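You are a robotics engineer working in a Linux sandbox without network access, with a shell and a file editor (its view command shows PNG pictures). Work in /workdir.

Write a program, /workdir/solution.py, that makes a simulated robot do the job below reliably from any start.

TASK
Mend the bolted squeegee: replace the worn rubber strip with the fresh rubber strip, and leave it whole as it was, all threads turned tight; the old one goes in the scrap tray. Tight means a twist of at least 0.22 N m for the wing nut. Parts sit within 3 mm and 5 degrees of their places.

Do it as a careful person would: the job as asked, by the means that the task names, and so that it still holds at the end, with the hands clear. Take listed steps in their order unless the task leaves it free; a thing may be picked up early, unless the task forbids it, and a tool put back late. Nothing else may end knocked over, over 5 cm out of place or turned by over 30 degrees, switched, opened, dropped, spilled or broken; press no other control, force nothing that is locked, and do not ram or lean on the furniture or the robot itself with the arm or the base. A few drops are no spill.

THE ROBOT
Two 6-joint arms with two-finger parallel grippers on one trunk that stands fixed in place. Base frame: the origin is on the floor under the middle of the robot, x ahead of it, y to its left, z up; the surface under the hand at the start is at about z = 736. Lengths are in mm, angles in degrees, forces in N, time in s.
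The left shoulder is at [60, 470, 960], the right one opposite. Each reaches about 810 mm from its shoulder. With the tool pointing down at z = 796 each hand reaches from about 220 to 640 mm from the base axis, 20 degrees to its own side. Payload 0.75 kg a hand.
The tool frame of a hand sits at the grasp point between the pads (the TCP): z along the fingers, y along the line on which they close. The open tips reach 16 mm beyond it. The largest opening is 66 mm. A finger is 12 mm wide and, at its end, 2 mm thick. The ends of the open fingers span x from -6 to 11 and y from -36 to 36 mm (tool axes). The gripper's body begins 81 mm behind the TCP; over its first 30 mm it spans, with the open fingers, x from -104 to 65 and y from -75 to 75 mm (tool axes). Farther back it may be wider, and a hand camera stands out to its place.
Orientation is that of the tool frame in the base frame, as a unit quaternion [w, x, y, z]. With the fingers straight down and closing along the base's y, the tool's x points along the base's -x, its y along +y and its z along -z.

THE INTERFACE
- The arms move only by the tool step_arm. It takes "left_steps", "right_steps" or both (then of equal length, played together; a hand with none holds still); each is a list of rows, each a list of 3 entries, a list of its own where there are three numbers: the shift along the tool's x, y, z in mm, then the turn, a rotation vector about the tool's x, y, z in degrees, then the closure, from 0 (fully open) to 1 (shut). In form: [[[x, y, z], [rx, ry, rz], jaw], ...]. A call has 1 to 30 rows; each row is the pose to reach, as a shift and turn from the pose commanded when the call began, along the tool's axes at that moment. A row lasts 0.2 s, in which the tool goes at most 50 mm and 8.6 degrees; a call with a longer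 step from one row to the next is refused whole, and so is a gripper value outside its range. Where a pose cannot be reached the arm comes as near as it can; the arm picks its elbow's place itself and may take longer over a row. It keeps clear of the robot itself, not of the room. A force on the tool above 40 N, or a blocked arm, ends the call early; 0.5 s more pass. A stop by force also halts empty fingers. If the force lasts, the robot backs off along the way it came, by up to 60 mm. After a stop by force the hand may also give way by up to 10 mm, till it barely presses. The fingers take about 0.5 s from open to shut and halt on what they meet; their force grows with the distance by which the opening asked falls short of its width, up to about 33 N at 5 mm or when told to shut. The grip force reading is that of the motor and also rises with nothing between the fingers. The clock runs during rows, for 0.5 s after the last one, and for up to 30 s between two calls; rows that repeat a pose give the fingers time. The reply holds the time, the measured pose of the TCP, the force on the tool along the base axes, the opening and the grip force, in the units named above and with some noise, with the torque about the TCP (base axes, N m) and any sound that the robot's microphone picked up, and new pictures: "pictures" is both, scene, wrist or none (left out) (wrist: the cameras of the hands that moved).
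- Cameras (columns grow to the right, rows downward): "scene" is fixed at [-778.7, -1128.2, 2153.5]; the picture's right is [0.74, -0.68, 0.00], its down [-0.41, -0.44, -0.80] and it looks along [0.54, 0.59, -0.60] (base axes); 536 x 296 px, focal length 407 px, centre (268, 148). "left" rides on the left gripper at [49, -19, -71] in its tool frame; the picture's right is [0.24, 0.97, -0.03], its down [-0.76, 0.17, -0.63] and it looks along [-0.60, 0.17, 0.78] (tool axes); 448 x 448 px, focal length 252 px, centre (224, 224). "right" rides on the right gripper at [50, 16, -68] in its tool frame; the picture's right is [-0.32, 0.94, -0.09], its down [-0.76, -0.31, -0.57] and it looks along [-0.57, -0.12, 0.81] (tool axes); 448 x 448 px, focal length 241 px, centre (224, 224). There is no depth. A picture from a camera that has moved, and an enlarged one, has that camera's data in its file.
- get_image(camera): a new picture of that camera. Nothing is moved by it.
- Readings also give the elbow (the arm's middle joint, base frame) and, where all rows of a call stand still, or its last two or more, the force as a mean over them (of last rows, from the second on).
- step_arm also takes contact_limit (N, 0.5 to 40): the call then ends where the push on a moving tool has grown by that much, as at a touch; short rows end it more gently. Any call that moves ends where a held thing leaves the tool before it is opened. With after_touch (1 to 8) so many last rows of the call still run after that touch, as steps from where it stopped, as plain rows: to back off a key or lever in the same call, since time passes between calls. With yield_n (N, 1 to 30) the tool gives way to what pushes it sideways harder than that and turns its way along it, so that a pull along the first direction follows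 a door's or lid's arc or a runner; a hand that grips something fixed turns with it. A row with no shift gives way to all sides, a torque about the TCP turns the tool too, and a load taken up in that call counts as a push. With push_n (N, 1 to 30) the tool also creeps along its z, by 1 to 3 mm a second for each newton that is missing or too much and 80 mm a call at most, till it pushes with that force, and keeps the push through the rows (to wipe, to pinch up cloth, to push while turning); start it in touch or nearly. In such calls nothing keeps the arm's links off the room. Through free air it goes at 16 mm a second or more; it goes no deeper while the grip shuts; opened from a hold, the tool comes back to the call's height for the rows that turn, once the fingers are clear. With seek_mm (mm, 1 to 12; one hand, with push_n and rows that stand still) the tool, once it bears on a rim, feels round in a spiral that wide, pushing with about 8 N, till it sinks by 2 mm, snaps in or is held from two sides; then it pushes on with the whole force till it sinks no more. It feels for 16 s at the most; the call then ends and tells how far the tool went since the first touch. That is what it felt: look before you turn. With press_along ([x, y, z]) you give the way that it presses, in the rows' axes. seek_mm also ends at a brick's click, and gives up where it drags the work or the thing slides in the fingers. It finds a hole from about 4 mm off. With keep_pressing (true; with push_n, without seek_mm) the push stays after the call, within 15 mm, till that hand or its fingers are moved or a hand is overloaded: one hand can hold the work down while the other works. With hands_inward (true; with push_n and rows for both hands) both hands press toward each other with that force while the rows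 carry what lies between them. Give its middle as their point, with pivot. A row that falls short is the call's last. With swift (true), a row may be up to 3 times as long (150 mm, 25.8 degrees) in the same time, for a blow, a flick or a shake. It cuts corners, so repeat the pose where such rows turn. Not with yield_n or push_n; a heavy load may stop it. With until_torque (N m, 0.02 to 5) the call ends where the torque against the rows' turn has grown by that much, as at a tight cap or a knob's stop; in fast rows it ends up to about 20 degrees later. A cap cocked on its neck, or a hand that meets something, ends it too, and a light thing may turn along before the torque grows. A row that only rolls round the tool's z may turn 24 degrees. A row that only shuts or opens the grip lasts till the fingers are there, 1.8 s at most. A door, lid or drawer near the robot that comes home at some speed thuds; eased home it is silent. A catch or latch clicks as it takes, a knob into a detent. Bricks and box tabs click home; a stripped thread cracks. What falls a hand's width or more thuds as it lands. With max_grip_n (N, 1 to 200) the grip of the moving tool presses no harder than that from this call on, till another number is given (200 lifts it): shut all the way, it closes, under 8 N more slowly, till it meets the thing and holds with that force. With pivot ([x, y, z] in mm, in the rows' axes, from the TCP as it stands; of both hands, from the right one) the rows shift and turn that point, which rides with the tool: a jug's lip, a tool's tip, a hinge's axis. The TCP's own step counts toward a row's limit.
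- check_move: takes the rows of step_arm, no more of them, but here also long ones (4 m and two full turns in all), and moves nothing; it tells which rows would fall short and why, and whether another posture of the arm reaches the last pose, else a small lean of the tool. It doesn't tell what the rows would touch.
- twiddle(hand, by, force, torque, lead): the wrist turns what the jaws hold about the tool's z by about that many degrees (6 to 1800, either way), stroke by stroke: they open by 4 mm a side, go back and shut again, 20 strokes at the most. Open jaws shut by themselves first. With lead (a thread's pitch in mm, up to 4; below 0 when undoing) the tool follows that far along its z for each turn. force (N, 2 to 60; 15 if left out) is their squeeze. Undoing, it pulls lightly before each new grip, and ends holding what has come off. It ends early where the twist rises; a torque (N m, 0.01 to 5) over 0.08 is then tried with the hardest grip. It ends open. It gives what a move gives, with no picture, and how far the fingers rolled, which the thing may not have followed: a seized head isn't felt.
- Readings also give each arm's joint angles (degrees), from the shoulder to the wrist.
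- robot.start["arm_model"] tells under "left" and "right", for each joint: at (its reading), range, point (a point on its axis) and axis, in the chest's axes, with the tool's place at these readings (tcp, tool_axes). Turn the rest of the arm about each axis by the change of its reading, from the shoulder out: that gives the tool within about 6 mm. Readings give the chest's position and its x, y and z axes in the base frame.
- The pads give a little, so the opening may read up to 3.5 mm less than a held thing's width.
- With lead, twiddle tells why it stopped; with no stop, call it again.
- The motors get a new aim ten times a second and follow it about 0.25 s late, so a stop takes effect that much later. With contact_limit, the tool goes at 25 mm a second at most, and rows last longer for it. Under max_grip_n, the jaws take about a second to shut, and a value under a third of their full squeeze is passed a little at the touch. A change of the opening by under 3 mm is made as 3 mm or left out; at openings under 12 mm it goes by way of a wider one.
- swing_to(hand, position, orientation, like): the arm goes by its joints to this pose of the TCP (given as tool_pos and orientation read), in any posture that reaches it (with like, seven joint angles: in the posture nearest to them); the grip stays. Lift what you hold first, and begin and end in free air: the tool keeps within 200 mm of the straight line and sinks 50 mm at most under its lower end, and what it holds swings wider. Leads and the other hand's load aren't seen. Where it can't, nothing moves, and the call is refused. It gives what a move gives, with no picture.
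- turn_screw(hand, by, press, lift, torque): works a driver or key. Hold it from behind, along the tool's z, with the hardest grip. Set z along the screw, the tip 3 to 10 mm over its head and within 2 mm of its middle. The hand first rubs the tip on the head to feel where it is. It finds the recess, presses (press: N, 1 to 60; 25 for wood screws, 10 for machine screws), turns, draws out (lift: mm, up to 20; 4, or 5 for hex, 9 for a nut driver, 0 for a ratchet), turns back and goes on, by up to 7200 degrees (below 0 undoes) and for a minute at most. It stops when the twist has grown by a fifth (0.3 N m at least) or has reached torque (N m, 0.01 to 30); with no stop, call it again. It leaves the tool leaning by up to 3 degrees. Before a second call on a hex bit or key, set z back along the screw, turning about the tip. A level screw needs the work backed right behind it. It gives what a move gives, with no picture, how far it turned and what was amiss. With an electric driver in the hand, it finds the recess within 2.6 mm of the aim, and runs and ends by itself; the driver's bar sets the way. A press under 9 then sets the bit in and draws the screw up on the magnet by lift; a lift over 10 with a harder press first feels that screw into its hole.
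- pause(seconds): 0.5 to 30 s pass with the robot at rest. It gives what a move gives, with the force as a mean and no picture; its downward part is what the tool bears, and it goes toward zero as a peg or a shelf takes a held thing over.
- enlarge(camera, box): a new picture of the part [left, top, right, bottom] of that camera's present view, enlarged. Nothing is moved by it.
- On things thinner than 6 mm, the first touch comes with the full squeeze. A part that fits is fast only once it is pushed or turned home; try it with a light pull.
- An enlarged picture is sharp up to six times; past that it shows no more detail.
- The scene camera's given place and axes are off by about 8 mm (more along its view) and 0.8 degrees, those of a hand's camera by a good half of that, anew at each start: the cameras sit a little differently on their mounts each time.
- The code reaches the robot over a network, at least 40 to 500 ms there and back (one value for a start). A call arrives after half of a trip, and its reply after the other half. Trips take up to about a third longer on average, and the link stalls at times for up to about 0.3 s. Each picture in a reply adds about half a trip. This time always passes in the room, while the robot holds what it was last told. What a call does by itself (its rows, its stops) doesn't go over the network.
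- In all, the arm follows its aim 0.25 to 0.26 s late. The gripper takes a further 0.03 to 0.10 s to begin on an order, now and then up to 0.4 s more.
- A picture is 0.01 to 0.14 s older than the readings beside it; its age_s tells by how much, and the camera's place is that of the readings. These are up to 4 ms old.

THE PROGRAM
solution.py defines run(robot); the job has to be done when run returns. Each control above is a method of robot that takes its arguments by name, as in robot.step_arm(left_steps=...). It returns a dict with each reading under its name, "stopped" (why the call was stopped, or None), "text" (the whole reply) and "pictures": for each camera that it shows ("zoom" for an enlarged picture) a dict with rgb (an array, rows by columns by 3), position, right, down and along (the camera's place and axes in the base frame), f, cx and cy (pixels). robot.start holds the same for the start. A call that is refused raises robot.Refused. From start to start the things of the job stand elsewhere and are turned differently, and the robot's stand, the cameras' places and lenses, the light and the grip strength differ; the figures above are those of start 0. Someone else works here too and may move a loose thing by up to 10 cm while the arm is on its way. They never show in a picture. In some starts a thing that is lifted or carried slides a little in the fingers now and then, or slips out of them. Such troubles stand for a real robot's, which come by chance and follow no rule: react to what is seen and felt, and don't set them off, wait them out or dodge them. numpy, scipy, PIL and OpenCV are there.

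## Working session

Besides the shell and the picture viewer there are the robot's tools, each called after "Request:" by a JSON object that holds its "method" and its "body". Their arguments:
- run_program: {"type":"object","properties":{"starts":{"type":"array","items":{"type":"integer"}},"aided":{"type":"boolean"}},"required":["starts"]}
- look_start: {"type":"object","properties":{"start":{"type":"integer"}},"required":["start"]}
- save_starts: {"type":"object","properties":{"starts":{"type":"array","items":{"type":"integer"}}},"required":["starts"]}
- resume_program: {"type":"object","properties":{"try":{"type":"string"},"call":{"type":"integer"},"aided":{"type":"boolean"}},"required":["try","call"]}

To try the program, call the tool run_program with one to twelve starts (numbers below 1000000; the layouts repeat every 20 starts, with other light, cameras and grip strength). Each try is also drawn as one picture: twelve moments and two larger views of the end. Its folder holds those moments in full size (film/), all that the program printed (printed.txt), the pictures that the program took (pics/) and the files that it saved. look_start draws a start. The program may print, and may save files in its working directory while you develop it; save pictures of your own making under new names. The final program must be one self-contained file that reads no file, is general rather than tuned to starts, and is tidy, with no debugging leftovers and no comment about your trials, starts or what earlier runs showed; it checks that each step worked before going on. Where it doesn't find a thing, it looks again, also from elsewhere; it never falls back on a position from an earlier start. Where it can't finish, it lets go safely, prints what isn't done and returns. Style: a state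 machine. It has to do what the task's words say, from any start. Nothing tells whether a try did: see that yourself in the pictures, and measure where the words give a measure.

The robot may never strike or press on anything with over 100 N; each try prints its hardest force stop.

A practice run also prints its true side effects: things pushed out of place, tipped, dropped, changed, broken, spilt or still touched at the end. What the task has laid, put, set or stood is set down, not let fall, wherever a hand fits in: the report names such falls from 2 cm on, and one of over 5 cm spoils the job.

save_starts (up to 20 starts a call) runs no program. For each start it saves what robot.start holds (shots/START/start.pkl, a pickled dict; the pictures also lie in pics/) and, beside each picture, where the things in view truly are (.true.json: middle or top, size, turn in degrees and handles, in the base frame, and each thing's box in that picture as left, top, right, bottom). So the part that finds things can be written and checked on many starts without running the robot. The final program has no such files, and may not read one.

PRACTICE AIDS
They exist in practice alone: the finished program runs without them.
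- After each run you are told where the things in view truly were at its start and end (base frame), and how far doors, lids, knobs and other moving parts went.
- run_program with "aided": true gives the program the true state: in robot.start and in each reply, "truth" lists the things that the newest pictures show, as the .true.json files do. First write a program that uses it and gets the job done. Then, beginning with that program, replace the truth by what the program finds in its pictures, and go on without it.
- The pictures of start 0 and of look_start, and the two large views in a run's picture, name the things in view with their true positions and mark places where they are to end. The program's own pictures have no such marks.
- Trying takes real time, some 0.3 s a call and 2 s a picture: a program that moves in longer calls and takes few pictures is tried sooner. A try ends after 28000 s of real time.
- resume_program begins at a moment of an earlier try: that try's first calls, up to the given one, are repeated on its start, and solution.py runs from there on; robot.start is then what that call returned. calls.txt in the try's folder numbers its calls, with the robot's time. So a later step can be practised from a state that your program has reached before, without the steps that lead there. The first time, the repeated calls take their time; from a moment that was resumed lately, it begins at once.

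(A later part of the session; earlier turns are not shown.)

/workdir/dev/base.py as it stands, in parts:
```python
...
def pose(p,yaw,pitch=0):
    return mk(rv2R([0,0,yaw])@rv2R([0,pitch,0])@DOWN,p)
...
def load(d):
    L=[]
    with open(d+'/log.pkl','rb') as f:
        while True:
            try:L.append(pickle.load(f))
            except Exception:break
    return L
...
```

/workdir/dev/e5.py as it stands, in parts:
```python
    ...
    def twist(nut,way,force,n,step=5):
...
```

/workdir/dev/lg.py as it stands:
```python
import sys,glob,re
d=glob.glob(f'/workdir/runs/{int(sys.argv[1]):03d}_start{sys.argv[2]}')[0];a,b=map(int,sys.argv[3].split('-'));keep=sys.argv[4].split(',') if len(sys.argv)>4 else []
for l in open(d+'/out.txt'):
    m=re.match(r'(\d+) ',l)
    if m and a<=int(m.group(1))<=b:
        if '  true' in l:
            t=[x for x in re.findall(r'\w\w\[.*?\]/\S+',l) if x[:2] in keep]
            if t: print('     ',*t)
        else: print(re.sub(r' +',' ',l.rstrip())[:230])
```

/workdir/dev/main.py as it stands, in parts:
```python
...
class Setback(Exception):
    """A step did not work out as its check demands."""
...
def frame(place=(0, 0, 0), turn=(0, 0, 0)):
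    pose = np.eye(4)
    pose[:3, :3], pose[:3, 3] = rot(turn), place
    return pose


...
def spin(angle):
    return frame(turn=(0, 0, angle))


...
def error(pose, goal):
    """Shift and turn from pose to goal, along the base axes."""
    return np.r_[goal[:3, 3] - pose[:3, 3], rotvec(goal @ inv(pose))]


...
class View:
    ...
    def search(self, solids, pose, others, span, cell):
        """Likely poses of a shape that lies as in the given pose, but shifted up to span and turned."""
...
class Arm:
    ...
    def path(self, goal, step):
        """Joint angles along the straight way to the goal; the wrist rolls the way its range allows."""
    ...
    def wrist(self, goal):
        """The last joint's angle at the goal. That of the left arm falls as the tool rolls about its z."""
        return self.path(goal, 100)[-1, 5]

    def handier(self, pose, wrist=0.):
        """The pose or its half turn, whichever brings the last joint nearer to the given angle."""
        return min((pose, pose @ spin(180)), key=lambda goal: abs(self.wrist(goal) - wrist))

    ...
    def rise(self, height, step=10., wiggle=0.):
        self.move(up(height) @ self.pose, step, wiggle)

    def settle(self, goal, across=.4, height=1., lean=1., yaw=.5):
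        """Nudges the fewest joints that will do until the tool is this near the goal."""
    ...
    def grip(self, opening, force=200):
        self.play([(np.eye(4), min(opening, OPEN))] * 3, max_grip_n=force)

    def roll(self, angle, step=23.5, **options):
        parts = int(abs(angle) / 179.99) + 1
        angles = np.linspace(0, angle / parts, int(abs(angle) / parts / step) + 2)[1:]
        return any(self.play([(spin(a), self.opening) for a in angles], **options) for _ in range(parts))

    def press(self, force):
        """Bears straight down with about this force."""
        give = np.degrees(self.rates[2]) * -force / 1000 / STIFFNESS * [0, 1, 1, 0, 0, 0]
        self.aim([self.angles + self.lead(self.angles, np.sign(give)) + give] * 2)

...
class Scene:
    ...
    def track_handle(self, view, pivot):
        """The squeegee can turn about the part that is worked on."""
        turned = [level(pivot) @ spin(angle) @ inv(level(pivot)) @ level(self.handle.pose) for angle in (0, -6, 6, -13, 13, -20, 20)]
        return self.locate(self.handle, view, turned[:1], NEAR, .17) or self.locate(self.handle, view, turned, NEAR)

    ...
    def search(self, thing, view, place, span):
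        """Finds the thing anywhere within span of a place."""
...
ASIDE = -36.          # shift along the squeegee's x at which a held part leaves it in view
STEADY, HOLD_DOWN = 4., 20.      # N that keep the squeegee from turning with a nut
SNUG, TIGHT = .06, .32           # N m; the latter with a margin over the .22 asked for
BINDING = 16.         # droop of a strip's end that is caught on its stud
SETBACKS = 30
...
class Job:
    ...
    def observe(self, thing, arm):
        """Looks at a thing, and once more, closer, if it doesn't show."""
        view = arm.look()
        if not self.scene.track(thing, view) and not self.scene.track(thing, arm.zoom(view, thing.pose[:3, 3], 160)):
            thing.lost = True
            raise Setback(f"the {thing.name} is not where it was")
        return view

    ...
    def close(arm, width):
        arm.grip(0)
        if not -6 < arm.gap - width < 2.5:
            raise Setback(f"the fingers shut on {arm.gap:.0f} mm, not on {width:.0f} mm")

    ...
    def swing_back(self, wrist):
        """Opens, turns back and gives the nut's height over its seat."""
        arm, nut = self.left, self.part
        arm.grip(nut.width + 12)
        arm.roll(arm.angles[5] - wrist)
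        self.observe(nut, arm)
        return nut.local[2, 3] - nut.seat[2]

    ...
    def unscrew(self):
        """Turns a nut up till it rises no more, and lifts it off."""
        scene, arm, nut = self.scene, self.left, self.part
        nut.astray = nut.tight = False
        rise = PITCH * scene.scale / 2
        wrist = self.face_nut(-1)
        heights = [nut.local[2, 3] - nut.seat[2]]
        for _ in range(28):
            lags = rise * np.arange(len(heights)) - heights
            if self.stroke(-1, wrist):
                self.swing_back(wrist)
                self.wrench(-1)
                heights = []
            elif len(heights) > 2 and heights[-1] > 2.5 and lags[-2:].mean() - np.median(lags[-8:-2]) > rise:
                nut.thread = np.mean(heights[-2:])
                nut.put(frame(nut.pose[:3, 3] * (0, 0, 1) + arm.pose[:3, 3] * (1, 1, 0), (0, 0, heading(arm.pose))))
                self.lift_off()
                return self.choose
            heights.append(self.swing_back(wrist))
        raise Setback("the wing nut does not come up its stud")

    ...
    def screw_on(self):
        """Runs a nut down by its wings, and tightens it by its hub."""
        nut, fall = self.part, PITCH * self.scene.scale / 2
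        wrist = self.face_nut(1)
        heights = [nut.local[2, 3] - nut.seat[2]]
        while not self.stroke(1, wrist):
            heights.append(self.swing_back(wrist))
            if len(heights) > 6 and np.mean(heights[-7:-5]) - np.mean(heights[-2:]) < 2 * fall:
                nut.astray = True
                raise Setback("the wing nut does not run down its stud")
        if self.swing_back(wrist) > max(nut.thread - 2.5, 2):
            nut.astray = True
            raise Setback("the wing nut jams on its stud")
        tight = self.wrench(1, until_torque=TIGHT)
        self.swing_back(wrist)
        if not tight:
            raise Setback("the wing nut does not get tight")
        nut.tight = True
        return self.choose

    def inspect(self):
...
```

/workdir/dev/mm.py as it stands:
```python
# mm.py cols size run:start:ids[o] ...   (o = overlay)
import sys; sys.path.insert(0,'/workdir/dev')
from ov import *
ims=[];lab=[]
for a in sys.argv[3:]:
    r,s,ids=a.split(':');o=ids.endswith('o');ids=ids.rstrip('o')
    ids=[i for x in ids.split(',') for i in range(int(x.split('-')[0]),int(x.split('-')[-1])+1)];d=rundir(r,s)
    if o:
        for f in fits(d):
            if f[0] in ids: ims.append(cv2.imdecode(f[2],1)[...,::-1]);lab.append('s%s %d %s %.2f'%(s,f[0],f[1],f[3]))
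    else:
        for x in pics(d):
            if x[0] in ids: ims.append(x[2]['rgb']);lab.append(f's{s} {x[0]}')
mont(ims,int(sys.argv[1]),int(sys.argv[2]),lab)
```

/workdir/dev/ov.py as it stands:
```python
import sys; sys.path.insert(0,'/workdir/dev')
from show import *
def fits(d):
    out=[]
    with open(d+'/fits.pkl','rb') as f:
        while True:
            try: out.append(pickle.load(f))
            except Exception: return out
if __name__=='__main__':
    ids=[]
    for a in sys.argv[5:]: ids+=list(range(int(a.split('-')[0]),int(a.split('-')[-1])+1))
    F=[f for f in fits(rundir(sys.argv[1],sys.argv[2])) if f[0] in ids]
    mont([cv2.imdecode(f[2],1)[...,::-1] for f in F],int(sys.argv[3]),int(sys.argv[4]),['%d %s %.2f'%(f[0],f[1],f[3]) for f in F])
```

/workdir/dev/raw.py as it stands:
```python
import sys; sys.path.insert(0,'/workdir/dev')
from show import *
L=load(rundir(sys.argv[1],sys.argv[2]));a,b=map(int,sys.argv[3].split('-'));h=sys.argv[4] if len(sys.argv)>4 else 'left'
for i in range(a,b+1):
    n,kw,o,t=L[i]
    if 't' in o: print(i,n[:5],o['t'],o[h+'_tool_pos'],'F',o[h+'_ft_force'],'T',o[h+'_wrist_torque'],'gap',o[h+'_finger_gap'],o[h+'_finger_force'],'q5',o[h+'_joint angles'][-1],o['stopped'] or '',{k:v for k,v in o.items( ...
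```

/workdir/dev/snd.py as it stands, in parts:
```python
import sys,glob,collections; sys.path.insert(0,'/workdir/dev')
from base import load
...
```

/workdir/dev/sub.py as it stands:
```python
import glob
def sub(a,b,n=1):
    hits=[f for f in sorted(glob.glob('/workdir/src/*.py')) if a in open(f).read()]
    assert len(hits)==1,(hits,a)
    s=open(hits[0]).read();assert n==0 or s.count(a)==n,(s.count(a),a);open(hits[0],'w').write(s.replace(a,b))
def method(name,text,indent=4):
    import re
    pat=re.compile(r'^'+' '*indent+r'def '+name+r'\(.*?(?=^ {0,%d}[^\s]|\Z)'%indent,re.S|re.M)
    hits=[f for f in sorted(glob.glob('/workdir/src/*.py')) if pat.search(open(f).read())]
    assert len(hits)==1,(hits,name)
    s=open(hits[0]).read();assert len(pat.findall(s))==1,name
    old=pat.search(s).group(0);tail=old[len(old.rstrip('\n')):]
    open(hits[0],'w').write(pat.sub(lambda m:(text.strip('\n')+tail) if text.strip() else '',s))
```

```bash
cd /workdir && d=$(ls -d runs/*_start23 | tail -1); echo $d; grep -E "REP|Setback" $d/out.txt | cut -c5-260
```

```text
runs/043_start23
1 9 slide 0.7 sq -69.0 -70.0 -6:0.00 -10:0.08 -15:0.13 -20:0.13 -25:0.14 -29:0.19 -34:0.25 -38:0.39 -43:0.33 -47:0.47 -51:0.51
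-1 9 slide 0.5 sq -65.0 -64.0 -52:-0.03 -50:-0.22 -47:-0.34 -42:-0.35 -37:-0.25 -31:-0.22 -26:-0.22 -21:-0.19 -16:-0.16 -11:-0.15 -6:-0.15 -1:-0.16 4:-0.13
1 9 slide 0.4 sq -65.0 -66.0 2:0.03 -3:0.07 -8:0.09 -13:0.13 -16:0.11 -21:0.15 -25:0.18 -29:0.32 -33:0.35 -38:0.30 -43:0.44 -47:0.50 -51:0.52
-1 9 slide 0.6 sq -66.0 -66.0 2:0.02 7:-0.04 12:-0.07 17:-0.07 22:-0.15 27:-0.13 32:-0.14 37:-0.15 42:-0.14 47:-0.15 52:-0.14
1 9 slide 4.6 sq -66.0 -68.0 47:-0.04 42:-0.00 37:-0.01 32:0.13 27:0.13 22:-0.01 17:0.01 12:-0.01 7:0.01 1:0.11 -4:0.07 -8:0.14 -11:0.16 -15:0.12 -18:0.19 -24:0.15 -30:0.17
```

```bash
cd /workdir && cat > dev/p1.py <<'EOF'
import sys; sys.path.insert(0,'/workdir/dev')
from sub import *
method('wrench','''
    def wrench(self, way, force):
        """Twists the straddled nut by its hub and the root of a wing, and holds the squeegee down through it.

        Tells whether the nut withstood the tight twist. That counts only where the fingers kept their place on the hub,
        since fingertips that rub on the bar add to the twist.
        """
        arm, nut = self.left, self.part
        grasp = arm.handier(self.grasp(nut) @ spin(90 + WING_SLACK * way), 30 * way)
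        arm.roll(arm.angles[5] - arm.wrist(grasp))
        arm.settle(grasp @ frame((-2, 0, 1)), across=.8, height=.7, lean=1.5, yaw=3.)
        self.close(arm, HUB_WIDTH * self.scene.scale + 2)
        height = arm.pose[2, 3]
        arm.press(force)
        firm = arm.roll(45 * way, 3, until_torque=TIGHT if way > 0 else 3 * TIGHT)
        sunk = height - arm.pose[2, 3]
        arm.press(0)
        arm.grip(nut.width + 12)
        arm.rise(sunk + 3, 2)
        self.observe(nut, arm)
        return firm and sunk < 2.5
''')
sub("self.wrench(-1)","self.wrench(-1, HOLD_DOWN)")
sub('''        tight = self.wrench(1, until_torque=TIGHT)
        self.swing_back(wrist)
        if not tight:
            raise Setback("the wing nut does not get tight")
        nut.tight = True
        return self.choose
''','''        return self.tighten

    def tighten(self):
        """Tightens the snug nut. Where the squeegee turns along, it is held down harder."""
        handle, force = self.scene.handle, HOLD_DOWN
        for _ in range(5):
            before = handle.pose
            self.part.tight = self.wrench(1, force)
            if self.part.tight:
                return self.choose
            force += 3 if error(handle.pose, before)[5] > 10 else -1
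        raise Setback("the wing nut does not get tight")
''')
sub('"""Runs a nut down by its wings, and tightens it by its hub."""','"""Runs a nut down by its wings till it is snug."""')
sub("STEADY, HOLD_DOWN = 4., 20.      #","STEADY, HOLD_DOWN = 4., 8.       #")
sub("BINDING = 16.  ","WING_SLACK = 33.      # turn from square at which fingers on a nut's hub meet a wing\nBINDING = 16.  ")
sub("for angle in (0, -6, 6, -13, 13, -20, 20)]","for angle in sorted(range(-42, 43, 7), key=abs)]")
EOF
python3 dev/p1.py; python3 - <<'EOF'
import sys,glob; sys.path.insert(0,'/workdir/dev')
from base import *
for d in sorted(glob.glob('/workdir/runs/037_*')):
    print(d[-7:],max(o.get('left_finger_force',0) for n,kw,o,t in load(d)),end='; ')
EOF
python3 dev/lg.py 37 22 95-160 wi,bo | grep -v "press\|grip\|settle" | cut -c1-170
```

```text
start21 28.9; start22 33.7; start23 33.9; start24 33.8; start26 33.9; start27 29.9; start29 33.8; start34 33.8;       bo[422, 88, 758]/-97/0 wi[401, 162, 780]/79/0 wi[392, 92, 778]/153/0 wi[383, 22, 778]/94/0
95 SEE squeegee 0.70 FAIL [395.2 89.1 737. ] h -7.1 d [ 0.3 0.1 -0.1 0. 0. -0. ]
95 SEE squeegee 0.70 [395.2 89.1 737. ] h -7.1 d [ 0.3 0.1 -0.1 0. 0. -0. ]
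95 SEE wing nut 0.88 [403.4 159.6 767.2] h -10.2 d [-0.7 0.2 0.5 -0. -0. -0.9] loc [-0.7 71. 30.1]
98 roll -180 q5 35 [403.9 160. 790.1] 33.3
101 roll 179 q5 -144 [404.7 159.8 790.3] 46.3
      bo[422, 89, 758]/-97/0 wi[401, 163, 780]/-101/0 wi[392, 92, 778]/153/0 wi[383, 22, 778]/94/0
102 SEE squeegee 0.70 FAIL [395.5 89. 737.2] h -7.1 d [ 0.9 -0.2 0.2 0. 0. 0.1]
102 SEE squeegee 0.70 [395.5 89. 737.2] h -7.1 d [ 0.9 -0.2 0.2 0. 0. 0.1]
102 SEE wing nut 0.84 [403.5 159.6 768. ] h -11.2 d [-0.7 0.2 0.6 0. -0. -1.1] loc [-0.7 71. 30.7]
105 roll 3 q5 -146 [403.6 160.3 791.9] 46.3
109 roll -182 q5 35 [403.8 160.5 791.9] 33.3
112 roll 179 q5 -144 [404.1 160.3 792. ] 46.3
      bo[422, 89, 758]/-97/0 wi[401, 163, 781]/80/0 wi[392, 93, 778]/153/0 wi[383, 22, 778]/94/0
113 SEE squeegee 0.66 FAIL [395.2 89.5 737.2] h -7.1 d [ 0.4 0.3 -0. 0.1 0. -0. ]
113 SEE squeegee 0.66 [395.2 89.5 737.2] h -7.1 d [ 0.4 0.3 -0. 0.1 0. -0. ]
113 SEE wing nut 0.86 [403.2 160.1 768.4] h -9.8 d [-0.7 0.3 0.4 0. -0. 1.5] loc [-0.8 71.1 31.1]
117 roll -180 q5 35 [402.8 160.8 792. ] 33.3
120 roll 180 q5 -144 [402.7 160.5 791.9] 46.3
      bo[422, 89, 758]/-97/0 wi[401, 163, 781]/-100/0 wi[392, 93, 778]/153/0 wi[383, 22, 778]/94/0
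121 SEE squeegee 0.66 FAIL [395.1 89.6 737.2] h -7.1 d [ 0.6 -0.1 -0. 0. -0. 0. ]
121 SEE squeegee 0.66 [395.1 89.6 737.2] h -7.1 d [ 0.6 -0.1 -0. 0. -0. 0. ]
121 SEE wing nut 0.86 [402.9 160.2 768.6] h -9.6 d [-0.9 0.2 0.2 -0. -0. 0.1] loc [-0.9 71. 31.3]
124 roll -180 q5 35 [403.9 160.6 791.8] 33.3
127 roll 180 q5 -144 [403.5 160.6 791.8] 46.3
      bo[422, 89, 758]/-97/0 wi[400, 163, 782]/79/0 wi[392, 93, 778]/153/0 wi[383, 22, 778]/94/0
128 SEE squeegee 0.68 FAIL [395.2 89.9 737.2] h -6.9 d [ 1. 0.1 0. 0.1 -0. 0.2]
128 SEE squeegee 0.70 [395.1 90. 737.2] h -7.0 d [0.9 0.2 0. 0.2 0.1 0.1]
128 SEE wing nut 0.88 [402.9 160.6 769.3] h -10.8 d [-0.9 0.3 0.6 0. -0. -1.2] loc [-0.9 71.1 31.9]
133 roll -180 q5 35 [402.9 160. 794.8] 33.3
136 roll 179 q5 -143 [403.7 159.9 794.8] 46.3
      bo[422, 89, 758]/-97/0 wi[400, 163, 782]/-102/0 wi[392, 92, 778]/153/0 wi[383, 22, 778]/94/0
137 SEE squeegee 0.70 FAIL [394.9 88.8 737.4] h -6.9 d [ 0.6 -1.5 0.2 0.1 -0. 0.1]
137 SEE squeegee 0.70 [394.9 88.8 737.4] h -6.9 d [ 0.6 -1.5 0.2 0.1 -0. 0.1]
137 SEE wing nut 0.88 [402.4 159.4 769.7] h -12.3 d [-1. 0.2 0.3 0. -0. -1.6] loc [-1. 71. 32.2]
139 roll 5 q5 -148 [402.9 160.3 794.5] 46.3
143 roll -183 q5 35 [403.4 160.3 794.7] 33.3
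146 roll 179 q5 -144 [403.5 160.3 794.7] 46.3
      bo[422, 89, 758]/-97/0 wi[400, 163, 783]/81/0 wi[392, 92, 778]/153/0 wi[383, 22, 778]/94/0
147 SEE squeegee 0.63 FAIL [394.9 89.2 737.3] h -7.0 d [ 1. 0.2 -0.1 0. -0. -0.1]
147 SEE squeegee 0.64 [395.8 88.8 738.7] h -6.8 d [ 1.9 -0.2 1.2 -0. -0.1 0.1]
147 SEE wing nut 0.84 [403.1 159.8 770.8] h -9.7 d [-1. 0.5 -0. 0. 0. 2.5] loc [-1.1 71.3 32.2]
151 roll -180 q5 35 [402.6 160.5 794.7] 33.3
153 l move [402.6 160.4 808.9] err [ 2.9 -2.4 7.6 -0.8 -0.8 -0.1] q5 35
      bo[418, 92, 762]/-96/3 wi[397, 166, 790]/-100/3 wi[389, 95, 783]/154/3 wi[381, 25, 782]/95/3
154 SEE squeegee 0.85 [389.6 94.8 741.6] h -7.0 d [-5.1 5.4 3. 0.2 0.5 -0.2]
155 l move [402.6 160.4 794.6] err [ 1.9 -2.7 -0.1 -0.5 -0.6 0. ] q5 35
156 l move [402.6 160.4 794.6] err [ 0.8 -1.9 -0.1 -0.4 -0.4 0.1] q5 35
156 !!! SETBACK unscrew the wing nut binds on the studs
156 === STATE recover wing nut
158 r move [ 300. -422.8 986. ] err [0.8 0.6 0.4 0.1 0.1 0.2] q5 11
160 l move [401.9 162.3 836. ] err [ 0.3 -0.2 1.6 -0.1 -0.1 -0. ] q5 35
```

```bash
cd /workdir && cat > dev/hts.py <<'EOF'
import sys,glob,re
for d in sorted(glob.glob(f'/workdir/runs/{int(sys.argv[1]):03d}_start*')):
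    if len(sys.argv)>2 and d.split('start')[-1] not in sys.argv[2].split(','): continue
    on=False
    for l in open(d+'/out.txt'):
        if l.startswith('CAL') and not on: sc=l.split(']')[1].split()[0]
        if '=== STATE' in l:
            if on: print(d[-7:],c,bad,'W',*['%.1f'%(w-W[0]) for w in W[1:]]);print('              L',*['%.1f'%x for x in H[1:]])
            on='unscrew' in l;W=[];H=[];c=l.split()[0];bad=''
        if on and 'SETBACK' in l: bad='BAD'
        m=on and re.search(r'SEE wing nut \S+\s+\[(.*?)\].*loc \[(.*?)\]',l)
        if m: W.append(float(m.group(1).split()[2]));H.append(float(m.group(2).split()[2]))
EOF
python3 dev/hts.py 37 21,22,24,27
```

```text
start21 44  W 0.1 0.7 1.0 1.5 2.0 2.8 3.2 3.9 3.8 4.5 5.2 5.6 6.2 6.6 7.0 6.8
              L 30.4 30.7 31.1 31.5 32.1 32.7 33.1 33.6 34.0 34.5 35.3 35.8 36.2 36.7 37.0 36.9
start21 200 BAD W 0.4 0.2 0.3 0.4 1.0 1.6 2.0 2.4 3.4 3.8 4.2 4.7 5.5 5.9
              L 30.2 30.1 30.4 30.8 31.4 32.1 32.4 33.1 33.5 34.0 34.6 35.0 35.1 35.4
start21 350  W 0.3 1.1 2.0 1.4 1.5
              L 36.6 37.0 37.4 37.3 37.5
start21 408  W 0.2 0.3 0.8 1.0 1.7 2.2 2.9 3.3 3.9 4.5 4.9 5.2 5.7 6.0 7.0 7.4 6.2 7.4
              L 30.4 30.6 31.2 31.7 32.2 32.8 33.3 33.7 34.3 34.8 35.4 35.8 36.3 36.8 37.4 37.7 37.8 37.8
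start22 56 BAD W -0.4 -0.3 -0.4 0.5 0.8 1.6 2.0 2.2 2.9 3.3 4.4
              L 28.7 28.6 29.1 29.7 30.1 30.7 31.1 31.3 31.9 32.2 32.2
start22 164 BAD W 0.6 2.2 2.0
              L 33.7 33.7 33.7
start22 205  W 0.4 1.6 1.5 1.6 1.3
              L 35.1 35.1 34.9 34.9 35.0
start22 278  W -0.3 0.0 0.4 0.8 1.5 1.3 1.9 2.9 3.5 3.8 4.0 4.6 5.1 5.4 5.9 6.0
              L 29.3 29.8 30.2 30.5 31.1 31.6 32.3 32.8 33.2 33.6 34.1 34.5 34.8 35.4 35.6 35.7
start22 430  W 0.2 0.5 1.2 0.3 1.2 2.5 3.0 3.5 3.6 3.8 4.6 5.0 4.1 4.5 5.2 6.5 6.4
              L 29.2 29.2 29.4 29.9 30.5 31.3 31.9 32.2 32.4 33.1 33.6 34.1 34.5 35.0 35.6 35.8 35.9
start24 45  W -0.5 -0.2 0.2 0.6 0.9 1.2 1.9 2.5 3.1 3.3 3.6 4.1 4.9 5.3 5.4 5.5 5.3
              L 26.5 26.5 26.8 27.3 27.7 28.2 28.6 29.2 29.6 29.9 30.5 31.1 31.5 32.2 32.2 32.2 32.0
start24 200  W -0.4 -0.4 0.1 0.7 0.9 1.3 2.0 2.5 2.8 3.0 3.6 4.1 4.5 5.0 5.2 5.3
              L 26.7 26.8 27.2 27.7 28.0 28.6 29.1 29.6 30.0 30.4 30.8 31.2 31.9 32.2 32.3 32.5
start24 348  W -0.2 -0.1 0.3 0.9 1.4 1.8 2.3 2.8 3.5 3.8 4.2 4.8 5.1 5.5 5.7
              L 26.6 26.6 27.2 27.6 28.1 28.8 29.2 29.7 30.3 30.7 31.1 31.6 32.0 32.3 32.2
start27 47  W -0.4 -0.1 0.4 0.9 1.3 2.1 2.7 3.3 3.7 4.1 4.8 5.1 5.8 6.7 6.7 6.8 6.5
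              L 29.7 30.5 31.2 31.8 32.4 32.8 32.9 33.5 34.3 34.6 35.0 35.7 36.1 36.6 36.9 37.2 37.4
start27 205  W 0.4 0.5 1.4 1.7 2.3 2.6 3.5 3.6 4.5 4.8 5.2
              L 30.7 31.3 32.0 32.8 33.3 33.9 34.4 34.8 35.3 35.3 35.8
start27 314  W -0.1 0.1 0.4 1.0 1.6 1.9 2.0 2.9 3.5 4.1 4.6 5.0 5.5 6.0 6.2 6.4 6.5
              L 29.7 29.7 30.2 30.5 30.9 31.4 31.6 32.4 33.2 33.7 34.1 34.7 35.1 35.7 35.9 36.1 36.2
```

```bash
cd /workdir && cat > dev/p1.py <<'EOF'
import sys; sys.path.insert(0,'/workdir/dev')
from sub import *
sub("elif len(heights) > 2 and heights[-1] > 2.5 and lags[-2:].mean() - np.median(lags[-8:-2]) > rise:","elif len(heights) > 3 and heights[-1] > 3 and lags[-2:].min() - np.median(lags[-9:-3]) > rise:")
EOF
python3 dev/p1.py; grep -n "STATE fit_on" runs/037_start22/out.txt; python3 dev/lg.py 37 22 668-712 fr,bo | cut -c1-150
```

```text
885:692 === STATE fit_on fresh strip
668 r settle 3 [-0.3 0.5 -0.1 -0.1 0.5 0.2]
669 r grip 0 48.2
670 l grip 66 65.9
671 l move [350.3 121.5 916.6] err [ 1. 0.9 -2.4 -0.2 0.4 0.1] q5 -66
672 l move [300. 423.2 986. ] err [-0. 0.3 -0.7 0.2 0.3 -0.1] q5 12
672 === STATE scrap worn strip
673 r move [ 433.5 -255.9 871. ] err [ 2.9 2.5 1.7 0.4 0.2 -0.1] q5 40
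      bo[426, 113, 758]/-79/0 fr[394, 349, 759]/-94/0
674 SEE scrap tray 0.89 [ 433.1 -256.4 741.5] h -9.7 d [-0.4 -0.4 0.6 -0.3 -0.1 0. ]
674 SEE worn strip 0.93 [ 450.8 -274.5 862.2] h -99.9 d [ 0.1 0.1 -0.8 -1.3 0.7 0.3] loc [-22.5 -12.4 7.3]
675 r move [ 429.2 -278.7 844.4] err [1.3 1.1 1. 0.2 0.3 0.2] q5 -54
676 r move [ 429.2 -278.7 802.4] err [1.8 1.8 1.3 0.1 0.2 0.1] q5 -55
677 r move [ 429.2 -278.7 764.4] err [ 0.2 1.2 1.1 0.3 0.1 -0. ] q5 -55
678 r grip 56 55.2
679 r move [ 428.9 -280.3 853.3] err [0.9 2. 0.4 0.4 0.4 0.3] q5 -53
      bo[426, 113, 758]/-79/0 fr[394, 349, 759]/-94/0
680 SEE worn strip 0.92 [ 444.6 -259.2 744.8] h -9.7 d [-0.3 0.5 -2. 0.8 0.1 -0. ]
681 r move [ 300. -422.8 986. ] err [ 0.9 1.6 1.5 0.4 0.4 -0.1] q5 11
681 === STATE pick fresh strip
682 l move [398.2 338.3 836. ] err [ 0.5 -1.3 0.2 0.2 0.2 0. ] q5 -72
683 l move [398.2 338.3 803.6] err [ 0.3 -0.9 0.9 0.1 0.1 -0. ] q5 -72
      bo[426, 113, 758]/-79/0 fr[394, 349, 759]/-94/0
684 SEE fresh strip 0.97 [410.5 345.5 756.5] h -5.0 d [-0.1 3.6 0.9 0.1 -0.1 -0.6]
685 l move [398. 342. 794.5] err [ 0.3 -0.6 0.2 0.1 -0.1 0. ] q5 -73
686 l move [398. 342. 774.5] err [ 0.1 -0.6 0.6 0. -0.1 -0. ] q5 -73
      bo[426, 113, 758]/-79/0 fr[394, 349, 759]/-94/0
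687 SEE fresh strip 0.96 [410.3 345.4 756.3] h -4.9 d [-0.2 -0.1 -0.2 0.3 -0.1 0.1]
688 l settle 1 [-0.3 0.5 0.6 0.3 -0.1 0.4]
689 l grip 0 48.4
690 l move [399.2 341.9 798.8] err [ 0.8 -0.3 1. -0.1 -0.2 0. ] q5 -74
      bo[426, 113, 758]/-79/0 fr[395, 349, 781]/-94/1
      bo[426, 113, 758]/-79/0 fr[395, 349, 781]/-94/1
692 SEE fresh strip 0.96 [411.3 345.6 780.6] h -4.9 d [ 1.8 -0.1 0.3 -0. -0.7 0.1] loc [ 4.6 12.5 17.2]
692 === STATE fit_on fresh strip
693 l move [398.4 342.2 836. ] err [0.2 0.2 1.5 0. 0.1 0.1] q5 -74
694 l move [352.7 91.1 836. ] err [ 0.8 -1.3 1.6 -0. -0.1 -0.2] q5 -27
695 l move [352.7 91.1 812.1] err [ 0.5 -0.4 2.2 0. 0.1 0. ] q5 -27
      bo[426, 113, 758]/-79/0 fr[349, 98, 793]/-79/0
696 SEE fresh strip 0.95 [363.6 98.1 792.6] h 10.8 d [ 0. -0.1 0. -0. 0.1 0. ] loc [ 4.5 12.6 17.2]
      bo[426, 113, 758]/-79/0 fr[349, 98, 793]/-79/0
697 SEE squeegee 0.84 [399.5 104. 736.6] h 10.9 d [ 0.1 -0.4 0.4 -0.1 -0.1 0.1]
698 l move [388.1 97.4 804.5] err [-0.1 -1.4 0.9 0.2 -0. 0.2] q5 -31
701 l settle 3 [ 0.3 -0.1 -0.4 0.7 -0.1 0.1]
      bo[426, 113, 758]/-79/0 fr[385, 104, 786]/-79/1
702 SEE fresh strip 0.96 [399.2 104. 785.5] h 10.7 d [-0. 0.1 0.1 -0.1 -0.1 -0. ] loc [ 4.6 12.6 17.1]
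702 SEE squeegee 0.84 [399.2 104.2 736.1] h 10.9 d [-0.3 0.2 -0.5 0. 0. 0.1]
704 l settle 2 [-0.2 -0.2 0.6 0.7 -0.1 -0.1]
      bo[426, 113, 758]/-79/0 fr[385, 104, 782]/-79/1
705 SEE fresh strip 0.87 [399.3 104.5 780.1] h 11.0 d [-0.1 0.3 0.2 -0. 0.3 0. ] loc [ 5. 12.5 16.9]
705 SEE squeegee 0.83 [399.6 104.2 736.1] h 11.0 d [ 0.4 0. -0. 0. 0. 0. ]
```

```bash
cd /workdir && python3 dev/lg.py 37 22 706-760 fr,bo | grep -v "roll" | cut -c1-130; python3 dev/raw.py 37 22 703-717 | cut -c1-110;  python3 dev/mm.py 2 560 37:22:702,705o
```

```text
715 l settle 10 [ 0.4 0.4 -0.3 1.4 -0.4 0.2]
716 dip [-0. 0.3 -0.5 1.1 -0.6 -0.1]
717 l move [388.2 97.2 790.1] err [-1. 0.3 0.3 -0.1 0.1 0.2] q5 -30
718 l move [388.2 97.2 785.8] err [ 0.6 -0.2 0.9 0.1 -0.1 0.3] q5 -30
719 l move [388.2 97.2 780.9] err [-0.2 -0. 0.8 -0. -0.1 0.3] q5 -30
720 l move [388.2 97.2 776.1] err [ 0.8 -1.5 2. -0.1 0.1 0.2] q5 -30
721 l move [388.2 97.2 770.1] err [-1.1 0.2 -2. 0.2 0.2 -0.3] q5 -30
722 l move [388.2 97.2 768.1] err [-1.7 0.7 -3. 0.4 0.3 -0.3] q5 -30
723 l move [388.2 97.2 767.1] err [-1.1 0.5 -2.7 0.2 0.3 -0.1] q5 -30
724 l move [388.2 97.2 765.8] err [-1.1 0.5 -3.6 0.2 0.3 -0.1] q5 -30
725 press 4.0 [389.5 97.1 768.3]
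730 press 4.0 [389.1 98.9 766.8]
731 press 0 [389. 99. 766.3]
      bo[426, 112, 758]/-79/0 fr[384, 104, 765]/-79/14
732 SEE fresh strip 0.51 FAIL [401.2 105.5 751.4] h 10.8 d [ 0.6 -0.5 1.9 -0.4 -0.6 0.4] loc [ 5. 12.5 16.9]
732 SEE fresh strip 0.62 [399.1 105.8 755. ] h 8.8 d [-1.6 -0.1 5.4 -5.3 13.7 -1.2] loc [ 5.1 11. 11.4]
732 SEE squeegee 0.73 [399.2 103.8 736. ] h 10.5 d [-0.5 -0.4 -0.1 -0. -0.1 -0.4]
734 l move [389. 99. 772.3] err [-1.9 1.2 -5.3 0.4 0.5 -0.6] q5 -30
      bo[420, 110, 766]/-79/11 fr[380, 102, 781]/-79/23
735 SEE squeegee 0.57 FAIL [395.5 102.1 734.9] h 9.5 d [-3.7 -1.6 -1.1 -0.1 0. -1. ]
735 SEE squeegee 0.57 [395.5 102.1 734.9] h 9.5 d [-3.7 -1.6 -1.1 -0.1 0. -1. ]
735 droop 12
736 l move [389. 99. 778.3] err [-0.5 0.2 0.6 0.1 0.1 1.2] q5 -31
      bo[419, 110, 766]/-81/11 fr[379, 103, 780]/-81/23
737 SEE squeegee 0.46 FAIL [394.2 101.3 735.2] h 8.2 d [-1.3 -0.9 0.2 -0.1 -0. -1.3]
737 SEE squeegee 0.46 FAIL [394.2 101.3 735.2] h 8.2 d [-1.3 -0.9 0.2 -0.1 -0. -1.3]
738 l move [389. 99. 769.3] err [-1.6 1.3 -5.9 0.3 0.7 0. ] q5 -30
739 l move [389. 99. 775.3] err [-1.2 0.2 -0.3 0.1 0.3 -0.7] q5 -29
      bo[419, 111, 765]/-78/9 fr[378, 103, 777]/-79/19
740 SEE squeegee 0.47 FAIL [394.6 102.3 735.2] h 10.1 d [-0.9 0.2 0.3 -0.1 -0.1 0.6]
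740 SEE squeegee 0.47 FAIL [394.6 102.3 735.2] h 10.1 d [-0.9 0.2 0.3 -0.1 -0.1 0.6]
741 l move [389. 99. 766.3] err [-0.2 0.8 -5.8 0.4 0.5 -0.4] q5 -30
742 l move [389. 99. 772.3] err [-1.3 0. -0.8 0.2 0.3 -0.9] q5 -29
      bo[419, 111, 763]/-78/7 fr[378, 103, 775]/-78/11
743 SEE squeegee 0.50 FAIL [395.5 103.5 734.4] h 10.3 d [-0. 1.4 -0.5 -0.1 -0. 0.8]
743 SEE squeegee 0.50 FAIL [395.5 103.5 734.4] h 10.3 d [-0. 1.4 -0.5 -0.1 -0. 0.8]
744 l move [389. 99. 766.3] err [-2.5 1.8 -5.6 0.6 0.8 -0.6] q5 -29
745 l move [389. 99. 772.3] err [-0.6 0.5 -0.4 -0. 0.2 -0.2] q5 -30
      bo[419, 110, 763]/-79/6 fr[378, 102, 775]/-79/9
746 SEE squeegee 0.53 FAIL [394.9 102.9 734.6] h 9.8 d [-0.6 0.7 -0.3 -0.1 -0. 0.3]
746 SEE squeegee 0.53 FAIL [394.9 102.9 734.6] h 9.8 d [-0.6 0.7 -0.3 -0.1 -0. 0.3]
747 l move [389. 99. 766.3] err [-0.8 0.9 -5.3 0.3 0.4 -0.6] q5 -30
748 l move [389. 99. 766.3] err [-3. 1. -4.9 0.5 0.6 0.1] q5 -30
748 !!! SETBACK fit_on the fresh strip binds on the studs
748 === STATE recover fresh strip
749 r grip 56 55.2
750 r move [ 300. -422.8 986. ] err [ 2. 1.4 1.7 0.5 0.2 -0.1] q5 11
751 l grip 46 46.1
752 l move [391.7 97.9 836. ] err [ 1.7 -1.9 5.9 -0.6 -0.5 0.3] q5 -31
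753 l move [391.5 110.7 976. ] err [-0.5 -0.2 2.9 -0.2 -0.1 0.2] q5 45
      bo[380, 144, 943]/-2/33 fr[387, 113, 972]/-2/26
754 SEE squeegee 0.26 FAIL [557.5 202.2 747.7] h 74.8 d [-8.8 -0.8 11.7 0.3 -2.7 4.8]
755 l move [399.2 103.8 976. ] err [-0.3 -1.6 -0.7 -0. 0.1 0.1] q5 97
      bo[371, 129, 784]/0/90 fr[371, 145, 826]/-4/90
756 SEE squeegee 0.21 FAIL [324.9 188.9 743.4] h 84.9 d [ 3.6 2.5 7.4 -0.2 -0.5 4.9]
757 l move [399.2 343.8 976. ] err [ 0.5 0.1 1.4 -0.1 -0.3 -0.1] q5 18
      bo[371, 129, 784]/0/90 fr[371, 145, 826]/-4/90
758 SEE squeegee 0.27 FAIL [388.8 97.6 738.7] h 86.4 d [ 4.9 -9. 2.7 -0. -1.3 -3.6]
759 l move [399.2 343.8 976. ] err [-0. -0.6 1.2 -0.3 -0.1 0.4] q5 67
      bo[371, 129, 784]/0/90 fr[371, 145, 826]/-4/90
760 SEE squeegee no guess
703 step_ 1108.4 [387.7, 102.0, 798.7] F [-2.4, 2.2, 1.7] T [-0.13, -0.24, -0.05] gap 48.4 32.6 q5 -30.6  {"le
704 step_ 1109.5 [386.9, 103.2, 796.3] F [-3.8, 3.7, 0.7] T [-0.24, -0.34, -0.02] gap 48.4 33.5 q5 -30.6  {"le
706 step_ 1111.1 [388.4, 101.6, 795.7] F [8.4, -9.4, -1.3] T [0.2, 0.25, 0.03] gap 48.4 32.8 q5 -30.7  {"left 
707 step_ 1112.2 [387.5, 102.3, 796.0] F [6.3, -6.5, -1.3] T [0.32, 0.18, -0.06] gap 48.4 33.4 q5 -31.0  {"lef
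708 step_ 1113.3 [388.3, 101.5, 795.8] F [-0.3, -0.6, -3.0] T [-0.22, -0.28, -0.02] gap 48.4 33.3 q5 -30.7  {"
709 step_ 1114.4 [387.6, 102.6, 795.8] F [2.7, -2.6, -1.7] T [0.07, -0.07, -0.06] gap 48.4 33.0 q5 -30.7  {"le
710 step_ 1115.5 [388.1, 102.1, 795.9] F [-1.2, -0.9, -2.5] T [-0.23, -0.28, 0.01] gap 48.4 33.1 q5 -30.8  {"l
711 step_ 1116.6 [388.0, 102.2, 795.9] F [1.7, -2.4, -1.7] T [-0.17, -0.25, 0.02] gap 48.4 32.7 q5 -30.8  {"le
712 step_ 1117.7 [388.0, 102.2, 795.9] F [1.5, -2.7, -2.1] T [-0.12, -0.19, 0.01] gap 48.4 32.7 q5 -30.8  {"le
713 step_ 1118.8 [388.0, 102.3, 795.9] F [4.6, -4.4, -1.8] T [-0.03, -0.14, -0.05] gap 48.4 32.8 q5 -30.8  {"l
714 step_ 1119.9 [388.0, 102.3, 795.9] F [5.2, -5.2, -1.1] T [-0.06, -0.18, -0.07] gap 48.4 32.7 q5 -30.8  {"l
715 step_ 1121.0 [387.3, 101.6, 795.9] F [-0.1, -0.1, -2.0] T [-0.3, -0.14, 0.0] gap 48.4 33.0 q5 -31.2  {"lef
716 step_ 1123.3 [387.1, 102.4, 793.1] F [-0.5, 0.5, 5.8] T [-0.05, -0.04, -0.03] gap 48.4 33.0 q5 -31.0  {"le
717 step_ 1125.4 [388.2, 102.4, 788.9] F [-10.3, 13.1, 2.3] T [-0.31, -0.11, -0.01] gap 48.4 33.1 q5 -30.0  {"
```

View /workdir/pics/m.png

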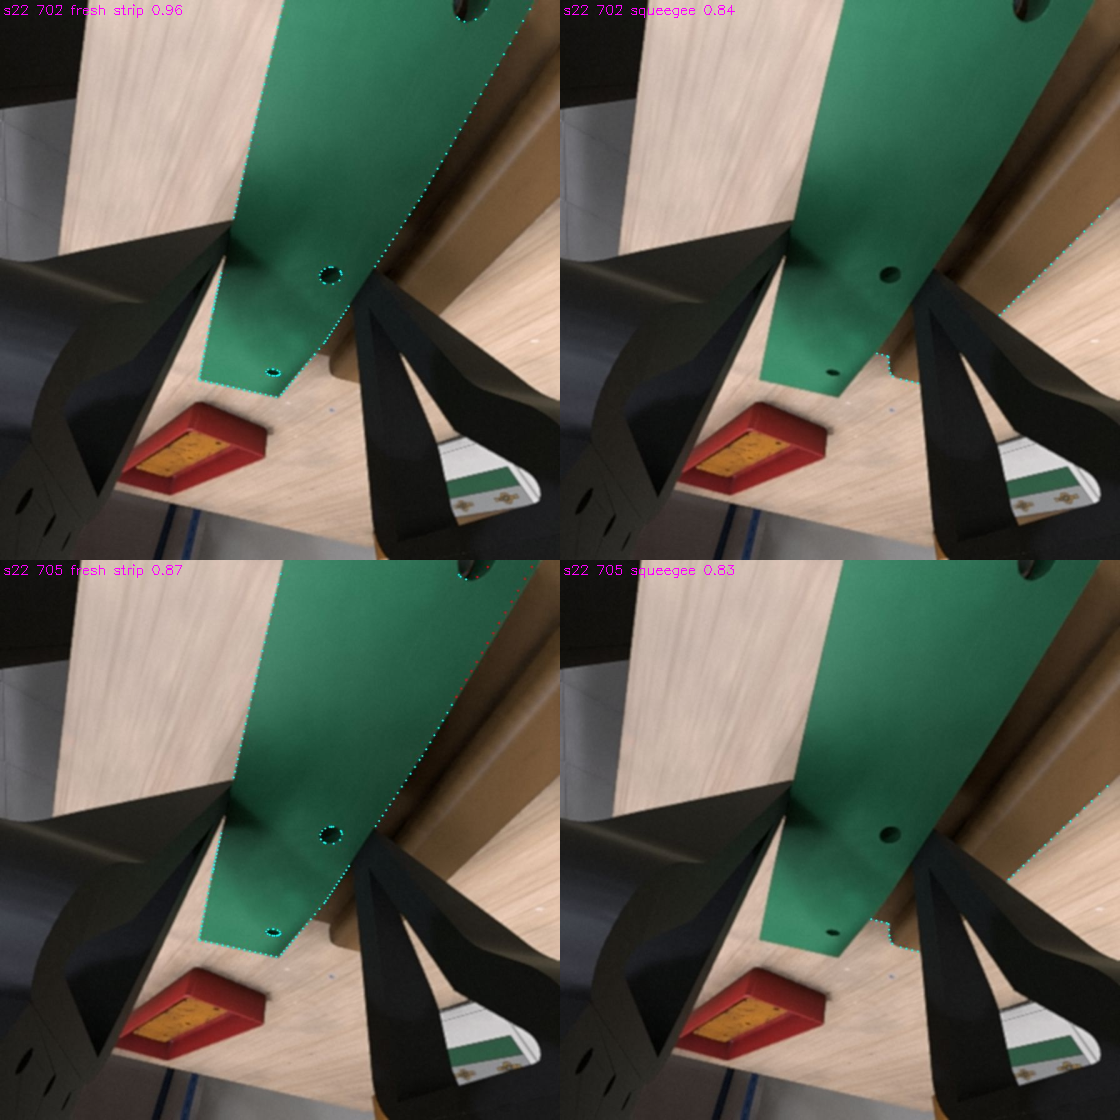

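```bash
cd /workdir && python3 dev/raw.py 37 22 718-731 | cut -c1-100;  python3 dev/mm.py 2 500 37:22:732,735; grep CAL runs/037_start22/out.txt; python3 - <<'EOF'
import sys; sys.path.insert(0,'/workdir/dev')
from base import load
L=load('/workdir/runs/037_start22')
for i in (696,702,705,732):
    print(i,[x for x in L[i][2]['truth'] if x['name'][:2] in('fr',)])
EOF
```

```text
718 step_ 1127.6 [386.6, 102.9, 784.0] F [0.7, -2.3, 4.4] T [0.23, 0.11, -0.07] gap 48.4 33.1 q5 -30
719 step_ 1129.7 [387.3, 102.7, 779.2] F [-8.1, 8.0, 3.0] T [0.13, 0.14, -0.05] gap 48.4 32.9 q5 -30
720 step_ 1131.8 [386.3, 104.2, 773.2] F [-3.4, 2.2, 2.6] T [-0.07, -0.12, -0.07] gap 48.3 33.1 q5 -
721 step_ 1133.9 [388.2, 102.5, 771.2] F [-10.3, 11.4, 5.1] T [0.28, -0.02, 0.04] gap 45.6 30.6 q5 -
722 step_ 1136.0 [388.8, 102.0, 770.2] F [1.6, -1.4, 8.3] T [0.38, -0.14, 0.17] gap 45.6 30.9 q5 -29
723 step_ 1138.1 [388.2, 102.2, 768.9] F [-8.3, 10.6, 5.3] T [-0.23, -0.5, 0.17] gap 45.6 31.2 q5 -2
724 step_ 1140.2 [388.2, 102.2, 768.5] F [-0.7, 0.3, 7.4] T [0.38, -0.08, 0.04] gap 45.6 31.1 q5 -29
725 step_ 1141.3 [388.4, 102.6, 767.4] F [6.7, -7.6, 6.3] T [0.19, -0.09, 0.06] gap 45.1 29.9 q5 -29
726 step_ 1142.2 [388.4, 103.3, 767.1] F [0.1, -1.4, 6.9] T [-0.1, -0.59, 0.33] gap 44.9 28.8 q5 -30
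727 step_ 1143.1 [388.2, 103.4, 766.9] F [3.5, -4.1, 5.7] T [-0.05, -0.47, -0.4] gap 44.9 29.4 q5 -2
728 step_ 1144.1 [388.0, 104.1, 766.5] F [1.8, -2.3, 4.8] T [-0.06, -0.52, 0.28] gap 44.9 29.4 q5 -3
729 step_ 1144.9 [387.9, 104.3, 766.3] F [-4.2, 4.4, 7.6] T [-0.04, -0.28, -0.07] gap 44.9 29.2 q5 -
730 step_ 1146.1 [388.0, 104.4, 766.0] F [4.0, -5.7, 7.6] T [0.29, -0.05, 0.07] gap 44.7 28.7 q5 -30
731 step_ 1147.2 [387.9, 104.5, 765.5] F [-0.3, -0.7, -1.9] T [-0.13, -0.56, 0.05] gap 44.5 27.4 q5 
CAL [-0.  -0.  -0.1  1.  -1.1 -1.3] 1.013 left over 0.78
CAL [ 0.  -0.4 -0.3 -1.4  0.2 -0.2] 0.983 left over 1.39
696 [{'name': 'fresh rubber strip', 'centre': [349.0, 98.0, 793.0], 'size': [203.0, 49.0, 9.0], 'yaw': -79.0, 'tilt': 0, 'foot_top_z': [784.0, 803.0]}]
702 [{'name': 'fresh rubber strip', 'centre': [385.0, 104.0, 786.0], 'size': [203.0, 49.0, 9.0], 'yaw': -79.0, 'tilt': 1, 'foot_top_z': [776.0, 796.0]}]
705 [{'name': 'fresh rubber strip', 'centre': [385.0, 104.0, 782.0], 'size': [203.0, 49.0, 9.0], 'yaw': -79.0, 'tilt': 1, 'foot_top_z': [773.0, 791.0]}]
732 [{'name': 'fresh rubber strip', 'centre': [384.0, 104.0, 765.0], 'size': [203.0, 49.0, 9.0], 'yaw': -79.0, 'tilt': 14, 'foot_top_z': [752.0, 778.0]}]
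```

View /workdir/pics/m.png

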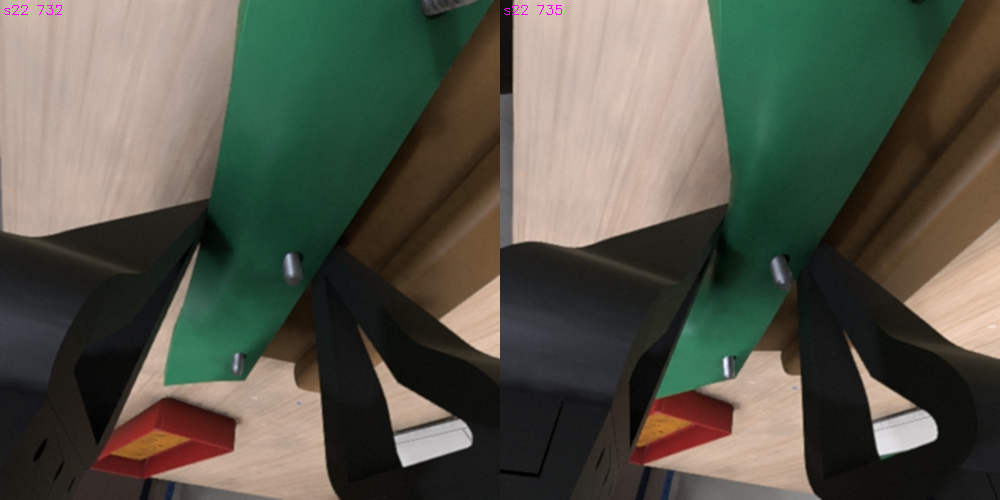

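```bash
cd /workdir && cat > dev/lift.py <<'EOF'
import sys,glob,re
# compact story of each lift of the worn strip: height:tilt/share/droop
for d in sorted(glob.glob(f'/workdir/runs/{int(sys.argv[1]):03d}_start*')):
    if len(sys.argv)>2 and d.split('start')[-1] not in sys.argv[2].split(','): continue
    on=False;sc=None
    for l in list(open(d+'/out.txt'))+['0 === STATE']:
        if l.startswith('CAL') and not sc: sc=l.split(']')[1].split()[0]
        if '=== STATE' in l:
            if on: print(d[-7:],sc,c,out)
            on='pick worn' in l;out='';c=l.split()[0];z0=None;z=0
        if not on: continue
        m=re.search(r'l move \[(.*?)\]',l)
        if m: z=float(m.group(1).split()[2])
        if 'grip 0' in l: z0=z
        if z0 is None: continue
        m=re.search(r'true.*bo\[.*?\]/\S+/(\d+)',l)
        if m: out+=' %d:%s°'%(round(z-z0),m.group(1))
        m=re.search(r'droops? (.*)',l)
        if m: out+='d'+m.group(1).replace(' ','')
        if 'SETBACK' in l: out+=' BAD'
EOF
python3 dev/lift.py 37; python3 dev/lg.py 37 24 543-556 wo | cut -c1-160
```

```text
start21 1.052 618  5:0°d6 11:0°d9 17:0°d9 23:0°d9 29:0°d9 35:0°d9 41:0°d9 44:0°d12 44:0° 44:0° 44:0°
start22 1.013 618  5:0°d6 11:0°d9 17:0°d9 23:0°d9 29:0°d6 35:0°d12 41:0°d9 42:0°d9 42:0° 42:0° 42:0°
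start23 0.941 504  10:0°d9 16:0°d9 22:2°d9 28:6° 26:3°d12 32:6° 28:3° 25:4°d12 31:5°d12 37:10° BAD
start23 0.941 558  5:0°d6 11:1°d6 17:6° 14:4° 11:3° 8:0°d6 14:4° BAD
start23 0.941 602  10:0°d6 16:0°d6 22:0°d6 28:0°d6 34:0°d6 40:0°d6 45:0°d6 45:0° 45:0° 45:0°
start24 0.945 511  10:0°d9 16:0°d9 22:0°d6 28:0°d6 34:0°d6 40:0°d6 46:0°d6 44:0° 44:0° 44:0°
start24 0.945 566  24:0° 24:0°
start26 0.93 497  10:0°d0 16:0°d0 22:0°d0 28:0°d0 34:0°d0 40:0°d0 46:0°d0 47:0° 28:0°d0 34:0°d0 40:0°d0 46:0°d0 44:0° 44:0° 44:0°
start27 1.043 495  5:0°d6 11:0°d9 17:0°d9 23:0°d6 29:0°d6 35:0°d9 41:0°d12 44:0°d12 43:0° 43:0° 43:0°
start29 0.989 493  6:0°d6 12:0°d6 18:0°d12 24:0°d15 30:0°d9 36:0°d12 42:0°d12 43:0°d12 41:0° 41:0° 41:0°
start34 0.939 521  10:0°d6 16:0°d6 22:0°d9 28:0°d6 34:0°d6 40:0°d6 45:0°d6 45:0° 45:0° 45:0°
543 r grip 66 65.9
544 r move [ 300. -330. 986.2] err [-0.1 0.1 -0.3 0.1 0.1 0.1] q5 34
545 l move [292.8 165.2 836.2] err [-0.3 0.5 0.4 -0. 0. 0.2] q5 -38
546 l move [350. 120. 916.2] err [-0.4 0.6 0.6 0. 0.2 0.4] q5 -38
548 l move [350. 120. 916.2] err [-0.6 0.2 0.3 -0.3 0. -0.1] q5 -72
549 l move [350. 0. 916.2] err [-0.6 1.8 1.1 -0.3 -0.2 -0.1] q5 -67
      wo[385, 4, 918]/-4/90
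550 SEE worn strip 0.37 FAIL [369.7 -20.1 907.4] h 43.2 d [ 0.6 -1.1 3.7 0.9 -0.9 0.3] loc [-24.5 11.3 17.3]
550 SEE worn strip 0.37 FAIL [367.7 -21.5 907.1] h -84.5 d [-1.4 -2.4 3.4 -4.4 -0.3 -1.2] loc [-24.5 11.3 17.3]
551 SEE worn strip 0.19 FAIL [363.4 -19.1 904.7] h -41.8 d [ 0.3 -0. 1. -0.4 -0.1 2.1] loc [-24.5 11.3 17.3]
551 SEE worn strip 0.34 FAIL [361.5 -20.8 906.1] h -27.8 d [-1.6 -1.8 2.4 -1.9 -3. 3.4] loc [-24.5 11.3 17.3]
551 !!! SETBACK hand_over the worn strip is not where it was
551 === STATE recover worn strip
552 r grip 66 65.9
553 r move [ 300. -423. 986.2] err [ 1.6 -0.9 0.1 -0. -0.2 -0.1] q5 15
554 l move [350.6 58.2 915.4] err [ 0.8 2.1 -0.4 -0. 0.3 -0.1] q5 -70
555 l move [300. 423. 986.2] err [ 0.9 -0.3 0.1 0.1 -0.1 -0.2] q5 7
555 === STATE park worn strip
```

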